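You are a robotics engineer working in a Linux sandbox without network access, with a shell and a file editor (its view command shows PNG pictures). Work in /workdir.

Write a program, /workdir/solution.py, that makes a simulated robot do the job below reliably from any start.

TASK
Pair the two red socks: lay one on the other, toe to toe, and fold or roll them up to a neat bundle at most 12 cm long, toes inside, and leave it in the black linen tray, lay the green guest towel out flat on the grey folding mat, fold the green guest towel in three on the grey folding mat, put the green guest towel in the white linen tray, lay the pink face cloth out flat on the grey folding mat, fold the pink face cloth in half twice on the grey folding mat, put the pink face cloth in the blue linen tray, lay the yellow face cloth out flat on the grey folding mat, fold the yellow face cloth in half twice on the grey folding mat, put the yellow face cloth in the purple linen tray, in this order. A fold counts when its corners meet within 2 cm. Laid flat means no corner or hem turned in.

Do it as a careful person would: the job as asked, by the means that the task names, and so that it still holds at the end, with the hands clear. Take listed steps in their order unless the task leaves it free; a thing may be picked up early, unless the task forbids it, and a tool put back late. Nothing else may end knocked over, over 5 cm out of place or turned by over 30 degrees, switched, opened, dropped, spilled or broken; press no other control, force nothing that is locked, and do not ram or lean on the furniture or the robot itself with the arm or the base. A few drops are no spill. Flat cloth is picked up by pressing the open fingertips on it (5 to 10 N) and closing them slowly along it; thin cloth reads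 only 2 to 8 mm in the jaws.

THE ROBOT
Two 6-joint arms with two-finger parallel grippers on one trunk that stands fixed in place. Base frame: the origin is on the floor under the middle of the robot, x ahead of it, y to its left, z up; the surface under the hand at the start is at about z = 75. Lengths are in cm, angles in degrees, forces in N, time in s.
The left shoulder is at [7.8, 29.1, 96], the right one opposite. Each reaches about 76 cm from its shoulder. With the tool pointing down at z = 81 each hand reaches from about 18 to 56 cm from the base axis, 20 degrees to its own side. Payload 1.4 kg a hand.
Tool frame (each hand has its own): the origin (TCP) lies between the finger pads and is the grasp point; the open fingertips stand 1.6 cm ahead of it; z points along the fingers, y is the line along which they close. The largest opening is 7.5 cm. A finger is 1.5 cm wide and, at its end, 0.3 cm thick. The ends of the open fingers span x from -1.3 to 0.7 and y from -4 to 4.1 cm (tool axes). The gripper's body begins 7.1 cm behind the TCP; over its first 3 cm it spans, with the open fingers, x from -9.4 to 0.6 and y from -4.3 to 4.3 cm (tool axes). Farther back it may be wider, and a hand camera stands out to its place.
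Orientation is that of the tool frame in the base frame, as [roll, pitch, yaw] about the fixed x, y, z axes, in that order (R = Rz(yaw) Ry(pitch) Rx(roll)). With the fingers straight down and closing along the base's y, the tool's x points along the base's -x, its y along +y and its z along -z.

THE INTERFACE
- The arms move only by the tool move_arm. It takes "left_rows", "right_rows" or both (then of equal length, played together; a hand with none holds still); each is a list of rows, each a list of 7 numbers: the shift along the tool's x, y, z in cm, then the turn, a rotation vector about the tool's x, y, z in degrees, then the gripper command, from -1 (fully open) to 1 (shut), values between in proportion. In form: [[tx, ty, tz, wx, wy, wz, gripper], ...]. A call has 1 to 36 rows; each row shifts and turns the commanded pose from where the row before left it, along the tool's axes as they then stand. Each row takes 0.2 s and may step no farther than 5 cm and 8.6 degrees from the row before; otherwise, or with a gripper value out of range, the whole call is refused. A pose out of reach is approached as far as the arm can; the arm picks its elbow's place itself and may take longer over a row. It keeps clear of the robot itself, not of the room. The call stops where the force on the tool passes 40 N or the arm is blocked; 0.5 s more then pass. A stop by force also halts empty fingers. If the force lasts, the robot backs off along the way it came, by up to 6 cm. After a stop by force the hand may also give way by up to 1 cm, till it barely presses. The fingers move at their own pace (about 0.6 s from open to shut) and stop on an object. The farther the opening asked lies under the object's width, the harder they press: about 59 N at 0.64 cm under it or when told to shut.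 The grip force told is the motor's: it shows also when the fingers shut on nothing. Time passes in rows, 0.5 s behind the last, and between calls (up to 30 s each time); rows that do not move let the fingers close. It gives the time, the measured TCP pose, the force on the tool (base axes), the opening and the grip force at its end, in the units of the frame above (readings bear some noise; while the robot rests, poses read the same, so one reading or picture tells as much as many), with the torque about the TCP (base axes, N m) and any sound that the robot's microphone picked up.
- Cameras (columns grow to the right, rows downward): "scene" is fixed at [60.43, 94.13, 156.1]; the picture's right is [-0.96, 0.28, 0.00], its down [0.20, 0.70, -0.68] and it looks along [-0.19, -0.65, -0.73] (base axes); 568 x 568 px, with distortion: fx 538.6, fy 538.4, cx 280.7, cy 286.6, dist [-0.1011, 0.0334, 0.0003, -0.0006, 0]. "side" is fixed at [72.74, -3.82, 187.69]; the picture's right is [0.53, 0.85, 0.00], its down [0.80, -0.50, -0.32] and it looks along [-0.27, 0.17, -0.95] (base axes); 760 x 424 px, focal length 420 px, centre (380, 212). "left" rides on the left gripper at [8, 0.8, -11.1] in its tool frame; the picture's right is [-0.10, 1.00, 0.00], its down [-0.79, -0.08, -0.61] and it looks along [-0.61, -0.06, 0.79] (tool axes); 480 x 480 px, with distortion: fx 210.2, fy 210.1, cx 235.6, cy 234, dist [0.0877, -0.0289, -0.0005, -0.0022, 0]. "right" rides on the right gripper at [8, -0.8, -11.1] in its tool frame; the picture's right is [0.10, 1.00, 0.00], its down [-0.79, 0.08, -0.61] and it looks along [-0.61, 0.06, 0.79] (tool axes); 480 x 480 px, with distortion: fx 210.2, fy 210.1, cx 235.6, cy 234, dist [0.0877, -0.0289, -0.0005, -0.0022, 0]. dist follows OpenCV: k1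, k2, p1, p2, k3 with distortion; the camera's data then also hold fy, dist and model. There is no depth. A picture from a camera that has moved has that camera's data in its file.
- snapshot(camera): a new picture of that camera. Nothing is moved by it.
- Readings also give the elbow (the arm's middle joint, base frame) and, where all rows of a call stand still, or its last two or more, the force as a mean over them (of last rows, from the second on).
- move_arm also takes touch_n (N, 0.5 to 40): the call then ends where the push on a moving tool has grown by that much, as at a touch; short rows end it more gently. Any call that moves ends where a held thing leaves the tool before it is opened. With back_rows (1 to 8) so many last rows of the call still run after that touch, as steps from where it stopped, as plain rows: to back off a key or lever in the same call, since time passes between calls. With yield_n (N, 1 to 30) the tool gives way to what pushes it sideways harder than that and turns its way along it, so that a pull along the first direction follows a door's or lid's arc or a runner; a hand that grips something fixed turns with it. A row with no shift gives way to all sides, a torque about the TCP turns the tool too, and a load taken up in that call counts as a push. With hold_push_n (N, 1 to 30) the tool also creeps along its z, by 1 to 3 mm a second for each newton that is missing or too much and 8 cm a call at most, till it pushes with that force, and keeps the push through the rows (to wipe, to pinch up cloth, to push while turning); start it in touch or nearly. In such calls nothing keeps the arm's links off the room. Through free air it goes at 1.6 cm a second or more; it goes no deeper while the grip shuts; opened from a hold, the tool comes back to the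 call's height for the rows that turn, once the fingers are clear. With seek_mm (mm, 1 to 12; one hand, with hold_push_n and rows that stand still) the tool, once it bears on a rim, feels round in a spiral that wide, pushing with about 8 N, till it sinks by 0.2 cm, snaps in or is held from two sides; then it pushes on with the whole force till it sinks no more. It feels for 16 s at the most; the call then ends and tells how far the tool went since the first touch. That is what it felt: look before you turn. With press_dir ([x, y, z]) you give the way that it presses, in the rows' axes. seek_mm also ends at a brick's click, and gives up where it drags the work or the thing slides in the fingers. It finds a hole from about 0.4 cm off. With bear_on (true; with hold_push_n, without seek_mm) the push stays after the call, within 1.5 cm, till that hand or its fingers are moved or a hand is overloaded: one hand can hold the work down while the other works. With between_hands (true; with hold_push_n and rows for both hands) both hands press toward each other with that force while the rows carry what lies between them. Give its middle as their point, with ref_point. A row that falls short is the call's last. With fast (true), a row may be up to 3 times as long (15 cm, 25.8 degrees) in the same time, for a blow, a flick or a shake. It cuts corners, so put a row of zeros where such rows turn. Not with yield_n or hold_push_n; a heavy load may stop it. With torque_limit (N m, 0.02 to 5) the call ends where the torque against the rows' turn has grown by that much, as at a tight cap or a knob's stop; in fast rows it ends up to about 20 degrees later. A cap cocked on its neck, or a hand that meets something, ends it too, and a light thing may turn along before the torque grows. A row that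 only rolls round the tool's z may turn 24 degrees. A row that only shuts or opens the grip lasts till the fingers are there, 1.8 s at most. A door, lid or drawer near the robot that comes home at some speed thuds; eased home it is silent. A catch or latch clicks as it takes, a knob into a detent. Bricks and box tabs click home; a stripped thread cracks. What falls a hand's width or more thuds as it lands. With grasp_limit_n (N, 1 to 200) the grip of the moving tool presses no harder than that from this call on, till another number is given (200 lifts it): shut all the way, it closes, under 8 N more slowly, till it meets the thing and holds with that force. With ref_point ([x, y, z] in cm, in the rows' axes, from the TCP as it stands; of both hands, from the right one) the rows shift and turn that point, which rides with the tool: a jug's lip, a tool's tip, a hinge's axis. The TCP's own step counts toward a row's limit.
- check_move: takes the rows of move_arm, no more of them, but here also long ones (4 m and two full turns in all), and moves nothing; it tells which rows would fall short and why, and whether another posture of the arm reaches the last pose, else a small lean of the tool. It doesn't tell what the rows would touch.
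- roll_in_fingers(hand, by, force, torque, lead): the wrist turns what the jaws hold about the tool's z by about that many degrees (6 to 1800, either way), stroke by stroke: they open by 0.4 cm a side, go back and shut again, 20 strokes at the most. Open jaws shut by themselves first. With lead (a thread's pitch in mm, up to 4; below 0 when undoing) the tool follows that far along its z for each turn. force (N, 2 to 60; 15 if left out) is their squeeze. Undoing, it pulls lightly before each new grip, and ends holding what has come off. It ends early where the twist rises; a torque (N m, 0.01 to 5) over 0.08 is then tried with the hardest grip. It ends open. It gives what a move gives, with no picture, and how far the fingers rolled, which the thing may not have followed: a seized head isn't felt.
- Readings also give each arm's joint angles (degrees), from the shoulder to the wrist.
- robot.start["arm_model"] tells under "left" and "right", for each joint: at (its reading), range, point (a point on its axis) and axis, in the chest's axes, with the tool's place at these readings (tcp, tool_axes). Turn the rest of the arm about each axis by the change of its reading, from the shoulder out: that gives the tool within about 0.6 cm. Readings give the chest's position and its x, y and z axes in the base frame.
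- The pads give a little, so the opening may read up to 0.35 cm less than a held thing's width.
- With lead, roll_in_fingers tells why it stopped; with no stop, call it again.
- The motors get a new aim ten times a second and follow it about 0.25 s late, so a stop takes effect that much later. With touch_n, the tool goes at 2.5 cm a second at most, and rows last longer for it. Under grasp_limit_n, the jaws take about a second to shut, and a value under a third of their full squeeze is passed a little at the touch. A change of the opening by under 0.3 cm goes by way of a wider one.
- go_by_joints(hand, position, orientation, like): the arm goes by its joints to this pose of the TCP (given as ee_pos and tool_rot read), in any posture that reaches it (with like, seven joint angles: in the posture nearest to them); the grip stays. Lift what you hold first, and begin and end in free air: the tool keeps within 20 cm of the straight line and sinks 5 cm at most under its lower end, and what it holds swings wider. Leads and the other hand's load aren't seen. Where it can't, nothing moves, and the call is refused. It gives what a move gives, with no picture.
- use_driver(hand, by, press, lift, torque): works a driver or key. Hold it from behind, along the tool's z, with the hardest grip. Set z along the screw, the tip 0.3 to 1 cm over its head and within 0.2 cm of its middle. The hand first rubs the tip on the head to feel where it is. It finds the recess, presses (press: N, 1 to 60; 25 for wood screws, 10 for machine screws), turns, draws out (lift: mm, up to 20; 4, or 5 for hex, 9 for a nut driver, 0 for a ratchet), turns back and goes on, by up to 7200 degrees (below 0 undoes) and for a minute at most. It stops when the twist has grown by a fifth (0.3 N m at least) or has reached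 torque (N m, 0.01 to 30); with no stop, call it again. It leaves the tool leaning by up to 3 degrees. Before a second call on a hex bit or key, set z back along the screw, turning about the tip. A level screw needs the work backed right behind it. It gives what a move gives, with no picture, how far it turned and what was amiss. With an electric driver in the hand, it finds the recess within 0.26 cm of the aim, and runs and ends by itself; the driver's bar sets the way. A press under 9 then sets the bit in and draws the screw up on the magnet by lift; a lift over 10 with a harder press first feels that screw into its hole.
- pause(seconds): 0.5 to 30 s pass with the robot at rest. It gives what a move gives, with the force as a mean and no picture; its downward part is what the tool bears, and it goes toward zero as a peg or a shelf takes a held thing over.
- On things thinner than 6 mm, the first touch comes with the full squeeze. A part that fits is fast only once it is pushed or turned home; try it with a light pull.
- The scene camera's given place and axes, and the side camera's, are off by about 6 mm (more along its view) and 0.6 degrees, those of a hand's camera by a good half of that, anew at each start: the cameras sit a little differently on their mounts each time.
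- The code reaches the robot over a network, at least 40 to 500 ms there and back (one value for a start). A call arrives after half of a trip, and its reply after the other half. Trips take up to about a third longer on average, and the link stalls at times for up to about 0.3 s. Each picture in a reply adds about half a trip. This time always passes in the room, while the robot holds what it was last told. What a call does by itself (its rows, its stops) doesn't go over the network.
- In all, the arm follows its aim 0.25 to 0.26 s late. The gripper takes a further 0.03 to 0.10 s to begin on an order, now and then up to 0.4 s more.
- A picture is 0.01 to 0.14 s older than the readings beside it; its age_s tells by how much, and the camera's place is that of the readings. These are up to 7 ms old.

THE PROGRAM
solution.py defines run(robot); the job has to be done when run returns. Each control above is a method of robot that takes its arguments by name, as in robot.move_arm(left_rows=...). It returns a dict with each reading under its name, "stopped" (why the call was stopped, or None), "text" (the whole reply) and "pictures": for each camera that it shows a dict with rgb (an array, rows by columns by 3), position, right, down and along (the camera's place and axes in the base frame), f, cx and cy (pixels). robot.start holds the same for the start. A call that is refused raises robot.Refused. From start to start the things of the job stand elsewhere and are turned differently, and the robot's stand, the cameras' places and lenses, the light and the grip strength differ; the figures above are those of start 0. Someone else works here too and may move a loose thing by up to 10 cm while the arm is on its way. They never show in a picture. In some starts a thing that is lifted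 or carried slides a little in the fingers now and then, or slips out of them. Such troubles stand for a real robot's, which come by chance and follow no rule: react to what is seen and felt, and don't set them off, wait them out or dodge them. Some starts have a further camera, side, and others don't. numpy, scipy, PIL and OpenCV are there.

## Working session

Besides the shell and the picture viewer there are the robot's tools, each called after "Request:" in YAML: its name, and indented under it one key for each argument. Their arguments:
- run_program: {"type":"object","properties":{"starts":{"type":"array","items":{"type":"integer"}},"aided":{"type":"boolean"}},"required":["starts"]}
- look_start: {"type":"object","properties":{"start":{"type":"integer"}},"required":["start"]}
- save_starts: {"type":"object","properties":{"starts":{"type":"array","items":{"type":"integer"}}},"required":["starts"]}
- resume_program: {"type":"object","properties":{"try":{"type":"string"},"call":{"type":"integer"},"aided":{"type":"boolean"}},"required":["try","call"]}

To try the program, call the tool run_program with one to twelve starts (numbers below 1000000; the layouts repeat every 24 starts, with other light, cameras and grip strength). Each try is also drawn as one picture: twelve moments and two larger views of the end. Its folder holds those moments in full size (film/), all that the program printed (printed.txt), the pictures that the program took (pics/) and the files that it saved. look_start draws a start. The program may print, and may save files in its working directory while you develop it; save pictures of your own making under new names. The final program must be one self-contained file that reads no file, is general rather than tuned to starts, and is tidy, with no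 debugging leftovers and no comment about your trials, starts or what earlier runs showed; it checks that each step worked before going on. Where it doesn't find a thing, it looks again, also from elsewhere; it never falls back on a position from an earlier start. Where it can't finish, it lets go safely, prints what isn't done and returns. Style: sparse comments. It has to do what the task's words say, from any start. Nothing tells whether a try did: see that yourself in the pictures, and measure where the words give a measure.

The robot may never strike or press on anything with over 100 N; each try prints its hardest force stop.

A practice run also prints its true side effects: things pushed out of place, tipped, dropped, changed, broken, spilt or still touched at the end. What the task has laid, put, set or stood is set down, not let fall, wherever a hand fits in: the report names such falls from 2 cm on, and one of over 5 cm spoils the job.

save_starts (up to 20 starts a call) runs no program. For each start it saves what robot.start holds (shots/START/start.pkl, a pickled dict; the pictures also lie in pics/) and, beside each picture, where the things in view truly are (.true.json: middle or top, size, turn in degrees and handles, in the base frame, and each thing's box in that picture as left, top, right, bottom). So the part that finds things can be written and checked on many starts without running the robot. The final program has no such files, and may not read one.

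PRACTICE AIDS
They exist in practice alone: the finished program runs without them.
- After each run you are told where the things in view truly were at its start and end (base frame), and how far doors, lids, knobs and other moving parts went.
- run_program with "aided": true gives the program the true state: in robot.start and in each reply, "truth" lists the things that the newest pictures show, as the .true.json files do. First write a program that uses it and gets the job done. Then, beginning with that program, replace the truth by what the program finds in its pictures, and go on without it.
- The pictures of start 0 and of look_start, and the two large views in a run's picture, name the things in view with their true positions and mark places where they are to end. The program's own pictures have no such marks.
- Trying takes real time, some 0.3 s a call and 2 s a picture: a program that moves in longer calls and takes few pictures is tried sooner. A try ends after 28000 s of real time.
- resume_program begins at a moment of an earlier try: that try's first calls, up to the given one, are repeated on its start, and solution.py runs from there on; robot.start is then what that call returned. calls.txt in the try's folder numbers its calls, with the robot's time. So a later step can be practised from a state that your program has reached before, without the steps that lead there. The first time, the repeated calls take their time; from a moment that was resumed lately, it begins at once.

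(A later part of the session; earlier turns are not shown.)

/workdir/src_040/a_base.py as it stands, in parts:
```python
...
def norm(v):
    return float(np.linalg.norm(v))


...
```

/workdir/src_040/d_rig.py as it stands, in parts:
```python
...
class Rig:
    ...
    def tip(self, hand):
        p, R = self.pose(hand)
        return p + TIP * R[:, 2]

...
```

View /workdir/view/a.png

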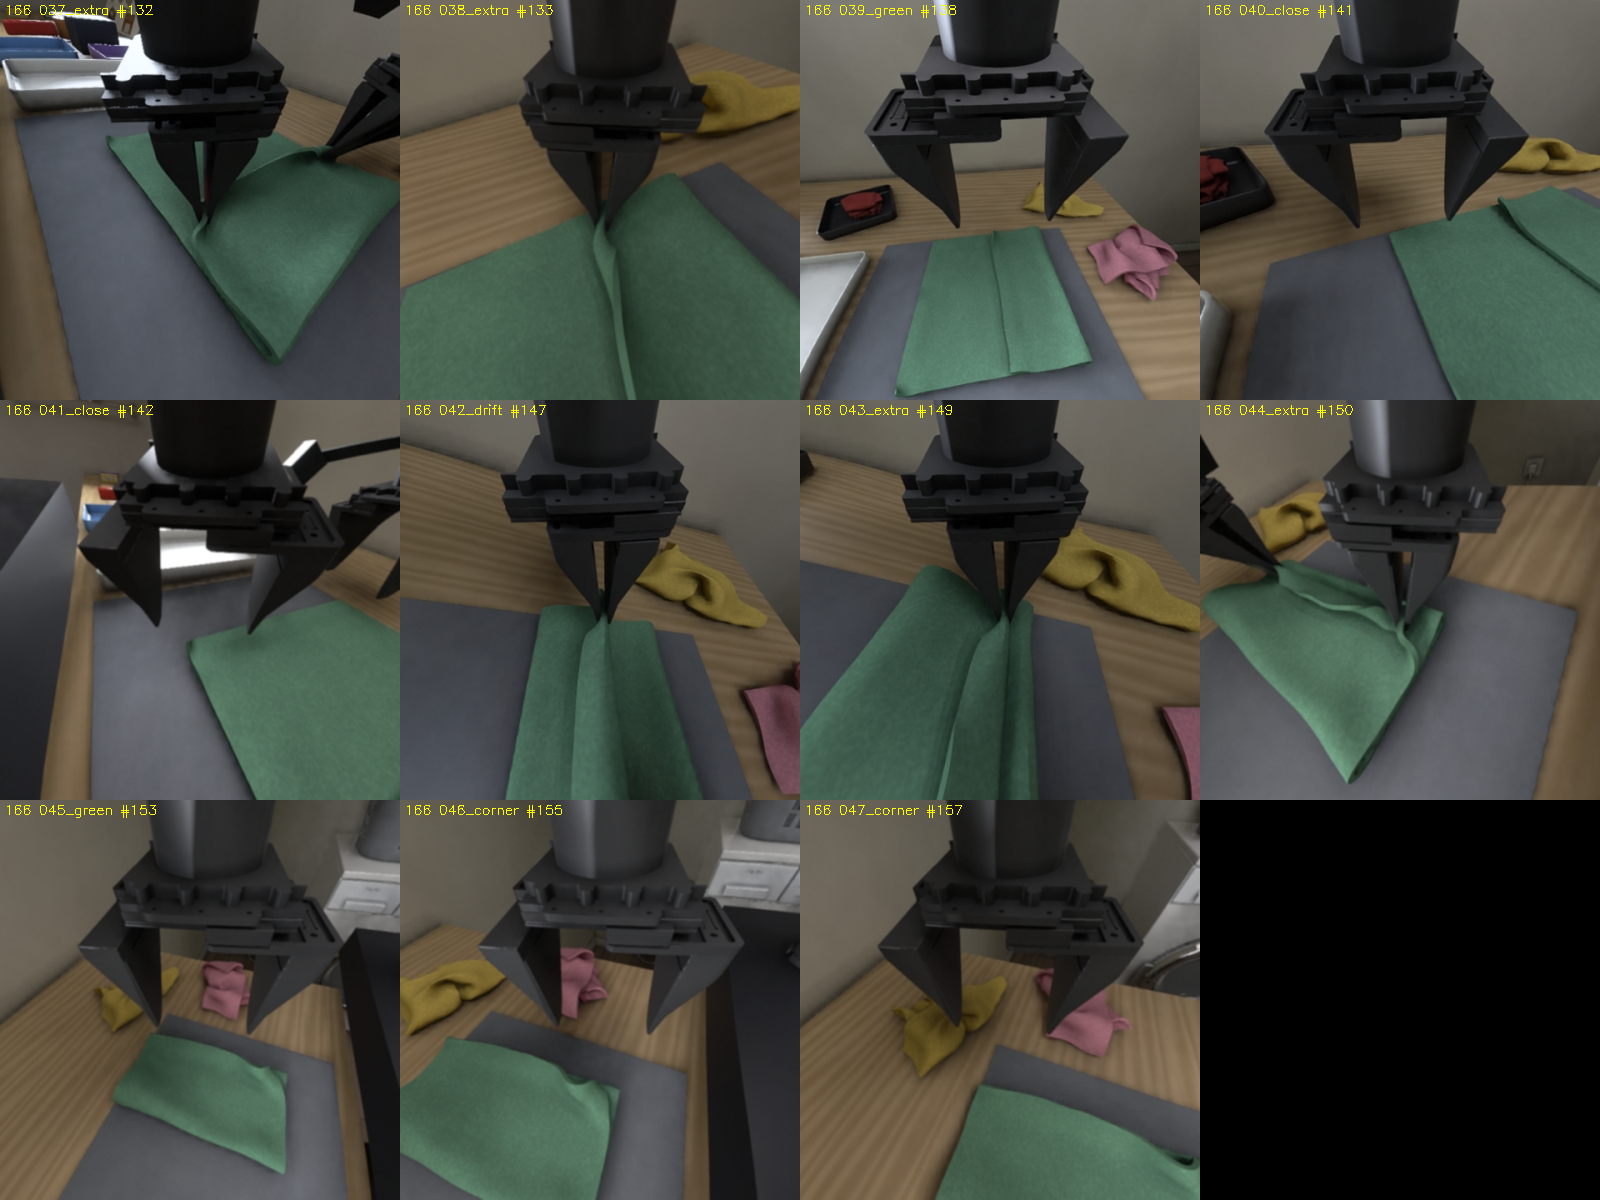

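```bash
cd /workdir; cat > /tmp/tw.py <<'E'
import json,glob,numpy as np,sys
np.set_printoptions(precision=1,suppress=True,linewidth=220,floatmode='fixed',sign=' ')
rows=[]
for p in sys.argv[1:]:
 for f in sorted(glob.glob('/workdir/runs/%s_start*/res.jsonl'%p)):
    R=[json.loads(l) for l in open(f)]
    for i,r in enumerate(R):
        if r['what'] in('part','third','half') and r['C'] and r.get('C0'):
            w=np.array(r['way']); C0=np.array(r['C0']); C=np.array(r['C']); out=np.degrees(np.arctan2(w[1],w[0]))
            pts={h:np.array(g[0]) for h,g in r['grips'].items()}; ends={h:np.array(g[1]) for h,g in r['grips'].items()}
            E=[x for x in R[max(0,i-3):i] if x['what']=='ended']; P={x['hand']:x for x in R[max(0,i-8):i] if x['what']=='pinch'}
            if not E: continue
            E=E[-1]
            for h,g in r['grips'].items():
                k=np.linalg.norm(C0[:,:2]-pts[h],axis=1).argmin(); o=[x for x in pts if x!=h][0]
                lat=pts[h]-pts[o]; lat-=w*(lat@w); lat/=np.linalg.norm(lat); B=np.array([-w,lat]).T
                skew=abs((g[2]-out+180)%360-180); tip=np.array(E['tips'][h])
                a=(C0[k,:2]-pts[h])@np.array([w,lat]).T
                rows.append(np.r_[['part','third','half'].index(r['what']),skew,lat[0]>0,a,(np.array(E['C'])[k,:2]-tip[:2])@B,E['C'][k][2]-tip[2],(C[k,:2]-tip[:2])@B,C[k,2]-75.3,P[h]['gap'],P[h]['lean'],tip[2]-75.3,(tip[:2]-ends[h])@B])
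rows=np.array(rows); rows=rows[np.abs(rows[:,8:10]).max(1)<7]
print('stage skew far n | corner-point | held rel tip | final rel tip, z | gap lean tipz | tip-ends')
for st in range(3):
    for far in ((0,1) if st<2 else (None,)):
      for lo,hi in((0,20),(20,38),(38,53),(53,68),(68,100)):
        m=(rows[:,0]==st)&(rows[:,1]>=lo)&(rows[:,1]<hi)&((rows[:,2]==far) if far is not None else True)
        if m.sum(): print(st,lo,far,m.sum(),rows[m,3:].mean(0),'sd',rows[m,8:11].std(0))
E
python3 /tmp/tw.py 030 040
```

```text
stage skew far n | corner-point | held rel tip | final rel tip, z | gap lean tipz | tip-ends
0 0 0 2 [ 2.7  3.5 -1.2  1.7  1.0  0.3  2.0  3.3  1.0  6.0  1.6  1.0 -1.8] sd [ 2.0  0.7  0.1]
0 20 0 2 [ 1.9  2.9 -1.5  1.4  1.8  2.5  3.2  1.0  0.7  8.1  1.6 -0.0 -0.3] sd [ 0.2  0.1  0.0]
0 38 0 1 [ 2.3  3.2 -0.3  0.6  1.9  1.9  2.8  1.2  0.4 14.5  1.5  1.6 -0.8] sd [ 0.0  0.0  0.0]
0 53 0 24 [ 2.4  3.0  0.6 -0.0  1.3  2.9  2.6  1.3  0.4 13.9  1.5  0.7  0.1] sd [ 0.8  0.5  0.6]
0 0 1 22 [ 2.7  2.1 -0.5  1.1  0.1  3.1  1.7  1.7  0.6 12.2  1.5  0.8 -0.1] sd [ 0.7  0.3  0.5]
0 20 1 4 [ 3.0  2.0 -0.1 -0.1  0.5  2.5  1.8  1.9  0.5 19.4  1.5  0.7  0.4] sd [ 0.3  0.5  0.6]
0 68 1 2 [ 3.2  2.1  0.8 -1.4 -0.1 -0.5  0.8  4.1  1.2 11.3  1.6  0.8  0.6] sd [ 2.6  1.9  0.4]
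1 53 0 13 [ 2.5  2.8  0.9 -0.3  0.6  2.6  2.0  2.9  0.5 22.9  2.0 -0.3 -0.3] sd [ 1.0  0.8  1.2]
1 68 0 6 [ 2.2  2.7  1.1 -0.9  0.1  2.2  2.1  3.2  0.5 21.2  1.9 -1.0 -0.6] sd [ 2.6  1.7  1.2]
1 0 1 20 [ 2.0  2.8 -1.0  1.7 -0.1  1.9  2.1  2.6  0.6 16.0  2.1 -0.2 -0.8] sd [ 2.7  0.6  1.0]
2 0 None 107 [ 2.3  2.6 -0.4  1.5  0.5  2.8  2.3  1.6  0.6 11.3  1.5 -0.5 -0.1] sd [ 1.0  0.5  0.6]
2 20 None 4 [ 1.9  2.6 -0.6  0.8  0.1  0.9  2.2  2.3  0.5 38.2  1.4 -0.8 -0.3] sd [ 2.5  0.3  0.1]
2 38 None 4 [ 2.0  2.7 -0.0 -0.1  0.1  2.6  2.2  2.0  0.5 39.2  1.3 -1.1 -0.5] sd [ 1.1  0.5  0.7]
2 53 None 3 [ 2.4  2.6  0.2 -0.2 -0.3  4.1  2.8  0.7  0.4 23.0  1.5 -0.0 -0.4] sd [ 0.2  0.6  0.1]
```

```bash
cd /workdir; cat > /tmp/tw2.py <<'E'
import json,glob,numpy as np,sys
np.set_printoptions(precision=1,suppress=True,linewidth=200,floatmode='fixed',sign=' ')
rows=[]
for p in sys.argv[1:]:
 for f in sorted(glob.glob('runs/%s_start*/res.jsonl'%p)):
    R=[json.loads(l) for l in open(f)]
    for i,r in enumerate(R):
        if r['what']=='third' and r['C'] and 'C0' in r and 'grips' in r:
            w=np.array(r['way']); q0=np.array(r['q0']); C0=np.array(r['C0']); C=np.array(r['C']); q=np.array(r['quad'])
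            o=np.argsort(C0[:,:2]@w); s0=np.argsort(q0@w); s=np.argsort(q@w); base=(q0[s0[:2]]@w).mean()
            if (C0[o[:2],:2]@w-base).mean()<5: continue
            fl=o[:2][np.argsort(C0[o[:2],0])]; en=o[2:][np.argsort(C0[o[2:],0])]; c1=s[:2][np.argsort(q[s[:2],0])]; c2=s[2:][np.argsort(q[s[2:],0])]; c0=s0[:2][np.argsort(q0[s0[:2],0])]
            for j in (0,1):
                a=C0[fl[j],:2]@w; mv=(q[c1[j]]-q0[c0[j]])@w
                rows.append([int(p),r['no'],j,C0[fl[j],2]-75.3,a-q0[c0[j]]@w,C0[en[j],:2]@w-a,q[c2[j]]@w-a,mv,C[fl[j],:2]@w-a,C[fl[j],2]-75.3,(q[c2[j]]-C[fl[j],:2])@w,(C[en[j],:2]-q[c1[j]])@w,np.linalg.norm(q[c2[j]]-C[fl[j],:2]),np.linalg.norm(C[en[j],:2]-q[c1[j]])])
rows=np.array(rows); print('run no far | z0 flap rest clear cr1moved pushed z1 | dA dB |A| |B|')
for j in (0,1):
    m=rows[rows[:,2]==j]; print(m[np.argsort(m[:,3])])
E
python3 /tmp/tw2.py 029 030 040
```

```text
run no far | z0 flap rest clear cr1moved pushed z1 | dA dB |A| |B|
[[ 40.0 165.0   0.0   0.7  12.4  13.9   0.2   0.0  -0.9   2.1   1.1   0.2   1.1   0.4]
 [ 40.0 145.0   0.0   0.7  11.9  15.3   0.6   0.1   0.2   0.8   0.5   1.1   0.5   2.0]
 [ 30.0 100.0   0.0   0.8  11.3  15.5   1.0   0.2   0.2   1.2   0.8   3.8   0.9   4.0]
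 [ 30.0 101.0   0.0   0.9  12.2  13.5  -2.3  -2.9  -5.7   1.7   3.3  -1.0   3.4   1.2]
 [ 30.0  96.0   0.0   0.9  11.7  14.9   1.3   0.4   0.6   1.1   0.7   0.4   1.0   1.3]
 [ 30.0  98.0   0.0   0.9  11.6  15.9   1.6  -0.3   0.4   0.9   1.1   0.1   1.2   0.8]
 [ 30.0 108.0   0.0   0.9  12.2  13.5   4.3   0.0  -5.6   2.4   9.9   6.6  10.0   7.4]
 [ 30.0 108.0   0.0   0.9  12.2  13.8   0.4  -0.5  -0.8   1.8   1.1   0.5   1.4   1.1]
 [ 30.0 118.0   0.0   0.9  12.9  13.1  -1.4  -0.7  -2.0   3.4   0.6   1.2   0.9   1.2]
 [ 40.0 151.0   0.0   0.9  11.2  17.2   1.9  -0.0   0.3   0.9   1.6  -0.4   1.7   2.1]
 [ 30.0  98.0   0.0   1.0  12.0  16.1   1.1  -0.8  -0.1   0.9   1.3   0.3   1.3   0.5]
 [ 30.0 100.0   0.0   1.0  12.4  13.6  -0.3  -0.3  -2.2   2.5   1.8  -0.4   1.9   0.7]
 [ 40.0 166.0   0.0   1.1  12.0  14.9   0.9  -0.0   0.3   1.0   0.6   1.7   0.7   3.4]
 [ 30.0  98.0   0.0   1.1  12.1  14.7   1.6   0.0  -0.3   0.8   1.9   1.2   2.0   1.4]
 [ 30.0  96.0   0.0   1.2  11.5  14.7   1.4   0.2   0.6   1.1   0.8   1.0   0.9   1.5]
 [ 30.0 109.0   0.0   1.5  12.5  13.6  -0.3  -0.3  -1.3   2.4   1.0   0.5   1.2   1.2]
 [ 30.0 101.0   0.0   2.0  12.9  12.4  -2.4   0.1  -6.6   1.4   4.1   0.7   4.3   4.8]
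 [ 30.0 108.0   0.0   2.1  11.6  14.6   2.1   0.6   0.0   1.7   2.0   1.4   2.1   1.8]
 [ 30.0  96.0   0.0   2.1  12.0  14.5   0.1   0.2  -1.0   2.7   1.2   0.1   1.2   1.6]
 [ 30.0 101.0   0.0   2.6  11.9  13.2   3.5   3.0  -0.2   2.7   3.7  -0.5   4.9   1.0]]
[[ 30.0  98.0   1.0   0.9  11.7  14.8   1.3  -0.8   0.3   1.2   1.0   1.4   1.1   2.1]
 [ 30.0 109.0   1.0   0.9  12.4  13.5   0.0   0.2  -1.1   2.1   1.1   0.2   1.9   0.7]
 [ 40.0 145.0   1.0   0.9  12.7  13.2   0.3   0.8  -0.8   2.8   1.2   1.2   2.3   1.2]
 [ 30.0 108.0   1.0   1.0  12.9  14.1   0.5  -0.4  -0.4   1.5   0.9   2.0   1.5   2.3]
 [ 30.0  96.0   1.0   1.0  13.8  11.3  -2.5   0.8  -5.8   2.2   3.3   3.9   4.1   4.0]
 [ 30.0  96.0   1.0   1.3  12.8  13.1  -0.6  -0.3  -3.1   2.4   2.5   0.2   2.9   0.6]
 [ 40.0 151.0   1.0   1.4  11.8  14.6   0.7  -1.3  -1.2   2.7   1.9   2.1   2.5   2.6]
 [ 30.0 101.0   1.0   1.5  13.4  13.4  -0.3   0.1  -2.2   2.0   1.9   0.5   2.1   0.5]
 [ 30.0  96.0   1.0   1.5  13.1  12.5  -0.2   0.7  -2.9   2.3   2.7   0.7   3.0   1.3]
 [ 30.0 118.0   1.0   1.6  12.8  12.5  -0.6  -0.2  -3.8   2.1   3.2   0.6   3.8   1.2]
 [ 30.0 101.0   1.0   1.9  13.4  12.6  -2.3   0.6  -5.8   1.7   3.6   3.9   3.9   4.0]
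 [ 30.0 100.0   1.0   2.0  12.0  14.4  -1.4   0.7  -4.4   1.9   3.0   4.0   4.6   4.5]
 [ 30.0  98.0   1.0   2.0  11.7  15.2   1.2  -1.7  -1.9   2.3   3.1   0.8   3.6   2.1]
 [ 40.0 165.0   1.0   2.1  11.3  14.0   1.6   0.1  -1.6   1.7   3.2   0.3   3.6   0.6]
 [ 30.0 108.0   1.0   2.1  12.0  14.3   0.0  -0.1  -0.9   2.5   0.9   0.6   1.3   0.7]
 [ 30.0 101.0   1.0   2.2  12.7  13.4  -2.1  -3.7  -5.6   1.7   3.5   0.5   4.1   0.6]
 [ 30.0 108.0   1.0   2.2  12.3  14.4   5.1   0.5  -4.7   2.8   9.7  16.9   9.8  21.6]
 [ 30.0  98.0   1.0   2.2  11.9  14.8   1.8   0.3  -0.6   2.4   2.4   1.1   3.2   1.2]
 [ 30.0 100.0   1.0   2.3  12.5  13.4  -0.6  -1.4  -4.2   2.2   3.6   0.1   3.9   1.0]
 [ 40.0 166.0   1.0   2.4  11.4  14.5   1.5  -0.5  -2.4   2.3   3.9   1.3   4.3   1.5]]
```

```bash
cd /workdir; wc src/*.py; cat mk.sh build.sh; cat src/a_base.py src/b_view.py src/c_world.py
```

```text
   159    935   6249 src/a_base.py
   123    899   6625 src/b_view.py
   109    727   5257 src/c_world.py
   251   1596  12435 src/d_rig.py
   144    626  10310 src/dev.py
   227   1485  11732 src/e_see.py
   306   2128  16966 src/f_hands.py
   182   1513  11633 src/g_cloth.py
   260   2050  16665 src/h_fold.py
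   162   1116   9687 src/i_socks.py
    19     85    826 src/j_job.py
    19     89   1316 src/x_base.py
    11     53    831 src/x_dev.py
    70    224   4806 src/x_e1.py
   100    345   7415 src/x_e2.py
    31     97   1722 src/x_map.py
    30     93   1758 src/x_map2.py
    83    280   4275 src/x_prim.py
    19     46   1067 src/x_res.py
     1     12  23926 src/x_states.py
     7     22    537 src/x_t.py
  2313  14421 156038 total
#!/bin/bash
/workdir/build.sh a_base b_view c_world d_rig e_see f_hands g_cloth h_fold i_socks j_job dev ${1:-x_dev}
#!/bin/bash
cd /workdir/src; out=/workdir/solution.py; : > $out
for f in "$@"; do cat $f.py >> $out; printf '\n\n' >> $out; done
python3 -c "import ast;ast.parse(open('$out').read())"
import functools
import itertools
import math
import re

import cv2
import numpy as np
from scipy import ndimage, spatial
from scipy.spatial.transform import Rotation

HANDS = ("left", "right")
SIDE = {"left": 1.0, "right": -1.0}
UP = np.array([0.0, 0.0, 1.0])
OPEN, SHUT = -1.0, 1.0


class Failed(Exception):
    """The job can't be finished."""


class Upset(Exception):
    """The piece didn't come out as it should and has to be begun again."""


# ---------------------------------------------------------------- geometry

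def vec(*a):
    return np.array(a, float)


def norm(v):
    return float(np.linalg.norm(v))


def unit(v):
    return np.asarray(v, float) / (norm(v) + 1e-12)


def at(xy, z):
    return vec(xy[0], xy[1], z)


def perp(v):
    return vec(-v[1], v[0])


def heading(v):
    return math.degrees(math.atan2(v[1], v[0]))


def toward(deg):
    return vec(math.cos(math.radians(deg)), math.sin(math.radians(deg)))


def wrap(deg, period=360.0):
    return (deg + period / 2) % period - period / 2


def rot(rotvec_deg):
    return cv2.Rodrigues(np.radians(np.asarray(rotvec_deg, float)))[0]


def rotvec(R):
    return np.degrees(Rotation.from_matrix(R).as_rotvec())


def tool_frame(yaw, lean=0.0):
    """Fingers down, camera looking along `yaw`; `lean` swings the fingers that way."""
    angles = np.stack(np.broadcast_arrays(yaw, -np.asarray(lean)), -1)
    return Rotation.from_euler("ZY", angles, degrees=True).as_matrix() * [-1, 1, -1]


def tipped(way, deg):
    """The turn that swings fingers that point down by `deg` toward the level direction `way`."""
    return Rotation.from_rotvec(raised(np.asarray(way)[..., ::-1] * [deg, -deg], 0.0), degrees=True).as_matrix()


def raised(pts, z):
    pts = np.asarray(pts, float)
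    return np.concatenate([pts[..., :2], np.full(pts.shape[:-1] + (1,), z)], -1)


def rectangle(centre, yaw, size):
    u, v = toward(yaw) * size[0] / 2, toward(yaw + 90) * size[1] / 2
    return np.array([u + v, v - u, -u - v, u - v]) + centre


# ---------------------------------------------------------------- arm

SHOULDER_Z, UPPER, FORE, WRIST, FINGER, CRANK, TIP = 96.0, 26.4, (24.5, 6.0), 7.4, 16.63, 4.4, 1.6
LIMITS = np.array([[-145, 170], [-85, 115], [31, 172], [-85, 85], [5, 175], [-114, 114]], float)
PLATE = vec(15.4, 41.5, 85.5)  # how far the robot's base plate reaches in x, y and z

# the hand as balls in tool axes: place, radius toward the robot's body, radius toward the other arm, lowest height
HAND_BALLS = np.array([(x, s * y, *rest) for x, y, *rest in (
    (0, 2.5, 0.5, 2.7, 1.7, 70), (-1, 3.5, -4, 4.0, 2.0, 77.3),
    (-1.8, 3.5, -8.6, 3.3, 1.7, 79.5), (-7, 3.5, -8.6, 4.7, 1.7, 79.5)) for s in (1, -1)]
    + [(-4.4, 0, -13, 4.2, 3.5, 81), (3, 0, -12, 2.4, 2.0, 79.5), (8, 0, -11.5, 2.9, 2.2, 79.7)])
LINK_RADII = (5.0, 4.8, 5.9, 3.8, 4.0, 5.0, 7.2, 5.2, 5.8, 4.8)
OUTER_RADII, RADII = np.r_[HAND_BALLS[:, 3], LINK_RADII], np.r_[HAND_BALLS[:, 4], LINK_RADII]


def arm_base(hand):
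    return vec(6.0, 30.0 * SIDE[hand])


def forward(hand, q):
    """TCP, tool axes and the centres of the arm's balls, for one set of joint angles or many."""
    s, j = SIDE[hand], np.radians(q).T[..., None]
    az, lift, pitch = -s * j[0], j[1] + j[2] - math.pi / 2, j[1] + j[2] + j[3] - math.pi / 2
    out = np.concatenate([np.cos(az), np.sin(az), 0 * az], -1)
    shoulder = at(arm_base(hand), SHOULDER_Z) + 2 * out
    elbow = shoulder + UPPER * (np.sin(j[1]) * out + np.cos(j[1]) * UP)
    wrist = elbow + np.cos(lift) * (FORE[0] * out + FORE[1] * UP) + np.sin(lift) * (FORE[1] * out - FORE[0] * UP)
    centre = wrist + WRIST * (np.cos(pitch) * out - np.sin(pitch) * UP)
    R = (Rotation.from_euler("ZYZ", np.concatenate([az, pitch, s * (j[4] - math.pi / 2)], -1))
         * Rotation.from_euler("XY", np.concatenate([-s * j[5], 0 * az + math.pi / 2], -1))).as_matrix()
    p = centre + R @ vec(CRANK, 0, FINGER)
    links = ([centre, centre + 4.5 * (np.sin(pitch) * out + np.cos(pitch) * UP)]
             + [wrist + t * (elbow - wrist) for t in (0, 0.25, 0.5, 0.75, 1)]
             + [shoulder + t * (elbow - shoulder) for t in (0.75, 0.25, 0.5)])
    return p, R, np.concatenate([p[..., None, :] + HAND_BALLS[:, :3] @ R.swapaxes(-1, -2), np.stack(links, -2)], -2)


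def inverse(hand, p, R):
    """Joint angles with the elbow up, for one pose or many; beyond the arm's length the elbow overstretches."""
    s, fore = SIDE[hand], math.hypot(*FORE)
    (yx, yy, yz), (zx, zy, zz) = R[..., 1].T, R[..., 2].T
    cx, cy, cz = (p - FINGER * R[..., 2] - CRANK * R[..., 0] - at(arm_base(hand), SHOULDER_Z)).T
    az = np.arctan2(cy, cx)
    ca, sa = np.cos(az), np.sin(az)
    pitch, swing = np.arctan2(-zz, zx * ca + zy * sa), np.arcsin(0.999999 * (zy * ca - zx * sa))
    cp, sp = np.cos(pitch), np.sin(pitch)
    r, h = np.hypot(cx, cy) - 2.0 - WRIST * cp, cz + WRIST * sp
    far = np.hypot(r, h)
    d = np.minimum(np.maximum(far, 2.0), UPPER + fore - 1e-3)
    q2 = np.arctan2(r, h) - np.arccos((UPPER ** 2 + d * d - fore ** 2) / (2 * UPPER * d))
    q3 = np.arccos((d * d - UPPER ** 2 - fore ** 2) / (2 * UPPER * fore)) + math.atan2(FORE[1], FORE[0])
    out = yx * ca + yy * sa
    roll = np.arctan2(out * sp + yz * cp, (yy * ca - yx * sa) * np.cos(swing) - (out * cp - yz * sp) * np.sin(swing))
    return np.degrees([-s * az, q2, q3 - 0.1 * (far - d), pitch - q2 - q3 + math.pi / 2,
                       math.pi / 2 + s * swing, -s * roll]).T


def body_gap(hand, pts):
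    """Room left between the hand and the robot's plate, its mast or the upper arm."""
    own = pts[:, :len(HAND_BALLS)]
    over = np.abs(own) - PLATE
    gaps = [np.linalg.norm(np.maximum(over, 0), axis=-1) + np.minimum(over.max(-1), 0),
            np.linalg.norm(own[..., :2], axis=-1) - 5.0,
            np.linalg.norm(own - pts[:, -1:], axis=-1) - 4.5,
            np.linalg.norm(own - at(arm_base(hand), SHOULDER_Z - 2), axis=-1) - 6.0]
    return (np.min(gaps, 0) - HAND_BALLS[:, 3]).min(1)


def arm_gaps(a, b):
    """Room between the arms, for every pose of one with every pose of the other."""
    d = spatial.distance.cdist(a.reshape(-1, 3), b.reshape(-1, 3)).reshape(len(a), len(RADII), len(b), len(RADII))
    return ((d - RADII[:, None, None]).min(1) - RADII).min(-1)
# ---------------------------------------------------------------- pictures

TABLE_Z, MAT_Z, RIM_Z = 75.0, 75.3, 78.0
MAT_SIZE = (34.0, 43.0)

# log(R/G), log(B/G) against the grey of the mat
TINTS = {"grey": (0.0, 0.0), "wood": (0.17, -0.30), "red": (0.85, -0.10), "green": (-0.36, -0.30),
         "pink": (0.43, 0.05), "yellow": (0.17, -0.76), "blue": (-0.28, 0.27), "purple": (0.21, 0.43)}
TINT_NAMES = list(TINTS)
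TINT_TABLE = np.array(list(TINTS.values()), np.float32)
CLOTH_COLOURS = ("red", "green", "pink", "yellow")
# how well a log brightness, taken against the mat's, suits each kind of grey
GREYS = {"black": ((-0.45, -0.1), (1, -1)), "white": ((-1.0, -0.4, 0.0, 0.4), (-1, 0, 0.3, 1)),
         "grey": ((-0.7, -0.4, 0.25, 0.5), (-0.6, 1, 1, -0.6))}

# outlines of the two open fingers about their tips, in the left camera's picture
FINGER_OUTLINES = (((-23.6, 33.6), (-7.6, 10.8), (0, 0), (3.6, 4.8), (5, 17), (4.8, 40)),
                   ((-0.8, 37.6), (-2.8, 7.6), (0, 0), (7.2, 7.6), (17, 23.6), (33, 36)))
FINGERTIPS = np.array([[0.75, -3.92, 1.6], [0.75, 3.92, 1.6]])


def sample(img, uv, outside=0.0):
    uv = np.asarray(uv, np.float32)
    flat = uv if uv.ndim == 3 else uv.reshape(1, -1, 2)
    out = cv2.remap(img, flat, None, cv2.INTER_LINEAR, borderValue=(outside,) * 4)
    return out.reshape(uv.shape[:-1] + img.shape[2:])


def nearest_tint(ch):
    d = ((ch[..., None, :2] - TINT_TABLE) ** 2).sum(-1)
    return d.argmin(-1), np.sqrt(d.min(-1))


class View:
    """A picture with its camera; R's columns are the picture's right, down and along."""

    def __init__(self, name, pic):
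        self.name, self.rgb = name, np.ascontiguousarray(pic["rgb"])
        self.pos = np.array(pic["position"], float)
        u, _, vt = np.linalg.svd(np.array([pic["right"], pic["down"], pic["along"]], float).T)
        self.R = u @ vt
        self.K = np.array([[pic["f"], 0, pic["cx"]], [0, pic.get("fy", pic["f"]), pic["cy"]], [0, 0, 1]], float)
        self.dist = np.array(pic.get("dist", np.zeros(5)), float)
        a = np.log(cv2.GaussianBlur(self.rgb.astype(np.float32), (0, 0), 0.7) + 4)
        self.ch = np.dstack([a[..., 0] - a[..., 1], a[..., 2] - a[..., 1], a[..., 1]])
        self.free = np.ones(self.rgb.shape[:2], np.float32)

    def project(self, pts):
        c = (np.asarray(pts, float) - self.pos) @ self.R
        depth = np.maximum(c[..., 2], 1e-3)
        x, y = c[..., 0] / depth, c[..., 1] / depth
        r2 = x * x + y * y
        k1, k2, p1, p2, k3 = self.dist
        f = 1 + r2 * (k1 + r2 * (k2 + r2 * k3))
        u = self.K[0, 0] * (x * f + 2 * p1 * x * y + p2 * (r2 + 2 * x * x)) + self.K[0, 2]
        v = self.K[1, 1] * (y * f + p1 * (r2 + 2 * y * y) + 2 * p2 * x * y) + self.K[1, 2]
        return np.where((r2 < 2.6)[..., None], np.stack([u, v], -1), -1e4)

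    def ideal(self, uv):
        n = cv2.undistortPoints(np.asarray(uv, float).reshape(-1, 1, 2), self.K, self.dist).reshape(-1, 2)
        return np.c_[n, np.ones(len(n))]

    def on_plane(self, uv, z):
        d = self.ideal(uv) @ self.R.T
        return self.pos + d * ((z - self.pos[2]) / np.minimum(d[:, 2], -1e-3))[:, None]

    def balance(self, cast, places, first=False):
        """Takes colour cast and exposure out, judged by the mat and the wood around it; returns them."""
        uv = self.project(places)
        s = sample(self.ch, uv)[sample(self.free, uv) > 0.99]
        s = s[s[:, 2] > 3.5]
        if first and len(s):
            shifts = np.mgrid[-0.3:0.31:0.03, -0.45:0.46:0.03].reshape(2, -1).T
            shares = [(spatial.distance.cdist(cast[:2] + shifts + tint, s[:, :2]) < 0.06).mean(1) for tint in TINT_TABLE[:2]]
            cast = cast + at(shifts[(np.sqrt(shares).sum(0) - 0.5 * np.linalg.norm(shifts, axis=1)).argmax()], 0)
        for reach in (0.2, 0.12, 0.08):
            kind, off = nearest_tint(s - cast)
            good = (kind < 2) & (off < reach)
            if good.sum() > 30:
                cast = np.median(s[good] - np.c_[TINT_TABLE[kind[good]], 0.15 * kind[good]], 0)
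        self.ch -= cast
        return cast

    def fingertips(self, guesses):
        """Where the open fingers' tips stand in a hand's picture."""
        img, found = np.log(cv2.GaussianBlur(self.rgb.astype(np.float32), (0, 0), 0.7) + 8), []
        outlines = np.array(FINGER_OUTLINES, float)
        if self.name == "right":
            outlines = outlines[::-1, ::-1] * [-1, 1]
        shifts = np.mgrid[-14:14.1:0.5, -12:12.1:0.5].reshape(2, -1).T
        for guess, outline in zip(guesses, outlines):
            score = np.zeros(len(shifts))
            for a, b in zip(outline, outline[1:]):
                out = -perp(unit(b - a)) * 1.8
                pts = guess + shifts[:, None] + np.linspace(a, b, 6)[1:-1]
                step = np.linalg.norm(sample(img, pts + out) - sample(img, pts - out), axis=-1)
                score += np.minimum(step, 0.9).sum(1)
            found.append(guess + shifts[score.argmax()])
        return np.array(found)

    def mat_edges(self, corners, reach):
        """Rows (side, ideal ray) where grey turns to wood within `reach` pixels of the mat's outline."""
        found, steps = [], np.arange(-reach - 6, reach + 7.0)
        for k in range(4):
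            a, b = corners[k], corners[(k + 1) % 4]
            pts, along = np.linspace(a, b, 34)[2:-2], unit(b - a)
            uv = self.project(pts)
            t = self.project(pts + 0.1 * along) - uv
            n = np.c_[-t[:, 1], t[:, 0]] / (np.linalg.norm(t, axis=1)[:, None] + 1e-9)
            n *= np.sign(((self.project(pts - 0.1 * at(perp(along), 0)) - uv) * n).sum(1))[:, None]
            grid = uv[:, None] + steps[None, :, None] * n[:, None]
            s, free = sample(self.ch, grid), sample(self.free, grid) > 0.99
            w, off = (s[..., 0] * 0.17 - s[..., 1] * 0.3) / 0.119, np.abs(s[..., 0] * 0.3 + s[..., 1] * 0.17) / 0.345
            grey = free & (np.abs(w) < 0.4) & (off < 0.08) & (np.abs(s[..., 2] + 0.15) < 0.7)
            wood = free & (w > 0.55) & (w < 1.6) & (off < 0.1) & (s[..., 2] > -1.0)
            hit = (w[:, 6:-6] < 0.5) & (w[:, 7:-5] >= 0.5) & wood[:, 8:-4] & wood[:, 9:-3]
            for j in range(5):
                hit &= grey[:, j:j - 12]
            for i in np.flatnonzero(hit.any(1)):
                j = 6 + min(np.flatnonzero(hit[i]), key=lambda j: abs(steps[j + 6]))
                found.append([k, *(uv[i] + n[i] * (steps[j] + (0.5 - w[i, j]) / (w[i, j + 1] - w[i, j])))])
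        found = np.array(found).reshape(-1, 3)
        return np.c_[found[:, 0], self.ideal(found[:, 1:])] if len(found) else np.zeros((0, 4))
# ---------------------------------------------------------------- calibration

PLAIN_CAST = vec(0.0, 0.0, 4.4)


class World:
    """Running estimate of the mat's place and of how joints and cameras differ from their readings."""

    SLOT = {"left": 3, "right": 18, "scene": 33, "side": 39}

    def __init__(self):
        arm = [1, 1, 1, 3, 2.5, 2.5] + [0.8, 1.2, 0.8] + [0.3] * 3 + [0.35] * 3
        fixed = [0.6] * 3 + [0.5] * 3
        self.x = np.zeros(45)
        self.info = np.diag(1 / np.array([4, 4, 4] + arm * 2 + fixed * 2, float) ** 2)
        self.cast, self.fixed = {}, set()

    def mat(self, x=None, shrink=0.0):
        x = self.x if x is None else x
        return rectangle(x[:2], x[2], np.array(MAT_SIZE) - 2 * shrink)

    def bias(self, hand, q, x=None):
        x = (self.x if x is None else x)[self.SLOT[hand]:]
        j = np.radians(q).T
        a, b, c = j[1], j[1] + j[2] - math.radians(104), j[1] + j[2] + j[3] - math.pi / 2
        load = [0.8 * np.sin(a) + 0.5 * np.cos(b) - 0.6, np.cos(b) + 0.3 * np.cos(c) - 0.9, np.cos(c)]
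        d = np.zeros_like(q) + x[:6]
        d[..., 1:4] += x[6:9] * np.array(load).T
        return d

    def true_pose(self, hand, read, x=None):
        q = inverse(hand, *read)
        return forward(hand, q + self.bias(hand, q, x))[:2]

    def read_joints(self, hand, p, R):
        q = inverse(hand, p, R)
        return q - self.bias(hand, q - self.bias(hand, q))

    def camera(self, name, given, read, x):
        """True place and axes of a camera; x may end in six numbers for this picture's own error."""
        i = self.SLOT[name]
        if name not in HANDS:
            return given[0] + x[i:i + 3], rot(x[i + 3:i + 6]) @ given[1]
        p, R = self.true_pose(name, read, x)
        if len(x) > 45:
            p, R = p + x[45:48], rot(x[48:51]) @ R
        return (p + R @ (read[1].T @ (given[0] - read[0]) + x[i + 9:i + 12]),
                R @ rot(x[i + 12:i + 15]) @ read[1].T @ given[1])

    def place(self, view, read=None, tips=False, own=True):
        """Puts the picture's camera where it truly is, and learns from it."""
        name, given = view.name, (view.pos, view.R)
        view.pos, view.R = self.camera(name, given, read, self.x)
        spread = (np.mgrid[-16:32:1.5, -30:30:1.5].reshape(2, -1).T @ rot([0, 0, self.x[2]])[:2, :2].T) + self.x[:2]
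        first = name not in self.cast
        self.cast[name] = view.balance(self.cast.get(name, self.cast.get("scene", PLAIN_CAST)), raised(spread, MAT_Z), first)
        if name in self.fixed:
            return view
        seen = None
        if tips:
            guess = (FINGERTIPS @ read[1].T + read[0] - given[0]) @ given[1] @ view.R.T + view.pos
            seen = view.ideal(view.fingertips(view.project(guess)))[:, :2]
        own_info = np.diag(1 / np.array([0.25] * 3 + [0.45] * 3) ** 2)
        prior, x0 = np.block([[self.info, np.zeros((45, 6))], [np.zeros((6, 45)), own_info]]), np.r_[self.x, np.zeros(6)]
        i = self.SLOT[name]
        used = [0, 1, 2] + (list(range(i, i + 15)) + list(range(45, 51)) if name in HANDS else list(range(i, i + 6)))
        f, x = view.K[0, 0], x0.copy()

        def misfit(x, edges):
            pos, R = self.camera(name, given, read, x)
            c = raised(self.mat(x), MAT_Z) - pos
            n = (np.cross(c, np.roll(c, -1, 0)) @ R)[edges[:, 0].astype(int)]
            r = f * (n * edges[:, 1:]).sum(1) / np.linalg.norm(n[:, :2], axis=1) / 1.5
            if seen is None:
                return r
            mount = x[i + 9:i + 15]
            c = (FINGERTIPS - read[1].T @ (given[0] - read[0]) - mount[:3]) @ rot(mount[3:]) @ read[1].T @ given[1]
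            return np.r_[r, f * (c[:, :2] / c[:, 2:] - seen).ravel() / 1.2]

        H = prior
        for reach, scales in ((38 if first else 14, (20, 6, 2)), (5, (1, 1))):
            edges = view.mat_edges(raised(self.mat(x), MAT_Z), reach)
            if len(edges) < 8:
                break
            for scale in scales:
                r = misfit(x, edges)
                J = np.zeros((len(r), 51))
                for k in used:
                    J[:, k] = (misfit(x + 1e-3 * np.eye(51)[k], edges) - r) / 1e-3
                w = 1 / (1 + (r / scale) ** 2)
                H = prior + J.T @ (J * w[:, None])
                x = x - np.linalg.solve(H, J.T @ (w * r) + prior @ (x - x0))
            view.pos, view.R = self.camera(name, given, read, x)
        view.edges = np.bincount(edges[:, 0].astype(int), minlength=4)
        self.x = x[:45]
        self.info = H[:45, :45] - H[:45, 45:] @ np.linalg.solve(H[45:, 45:], H[45:, :45])
        view.pos, view.R = self.camera(name, given, read, x if own else self.x)
        if name not in HANDS and (view.edges > 6).sum() >= 3:
            self.fixed.add(name)
        return view

    def find_mat(self, views):
        """First guess at the mat: the grey rectangle that has wood around it."""
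        for view in views:
            view.balance(PLAIN_CAST, raised(np.mgrid[20:70:2, -45:45:2].reshape(2, -1).T, MAT_Z), True)
        patch = Patch(views, "grey", vec(40, 0), 70, MAT_Z, 0.5)
        score, place, yaw = patch.fit_rectangle(MAT_SIZE, range(-20, 21, 2), 0.4)
        self.x[:3] = *place, yaw
        return score
```

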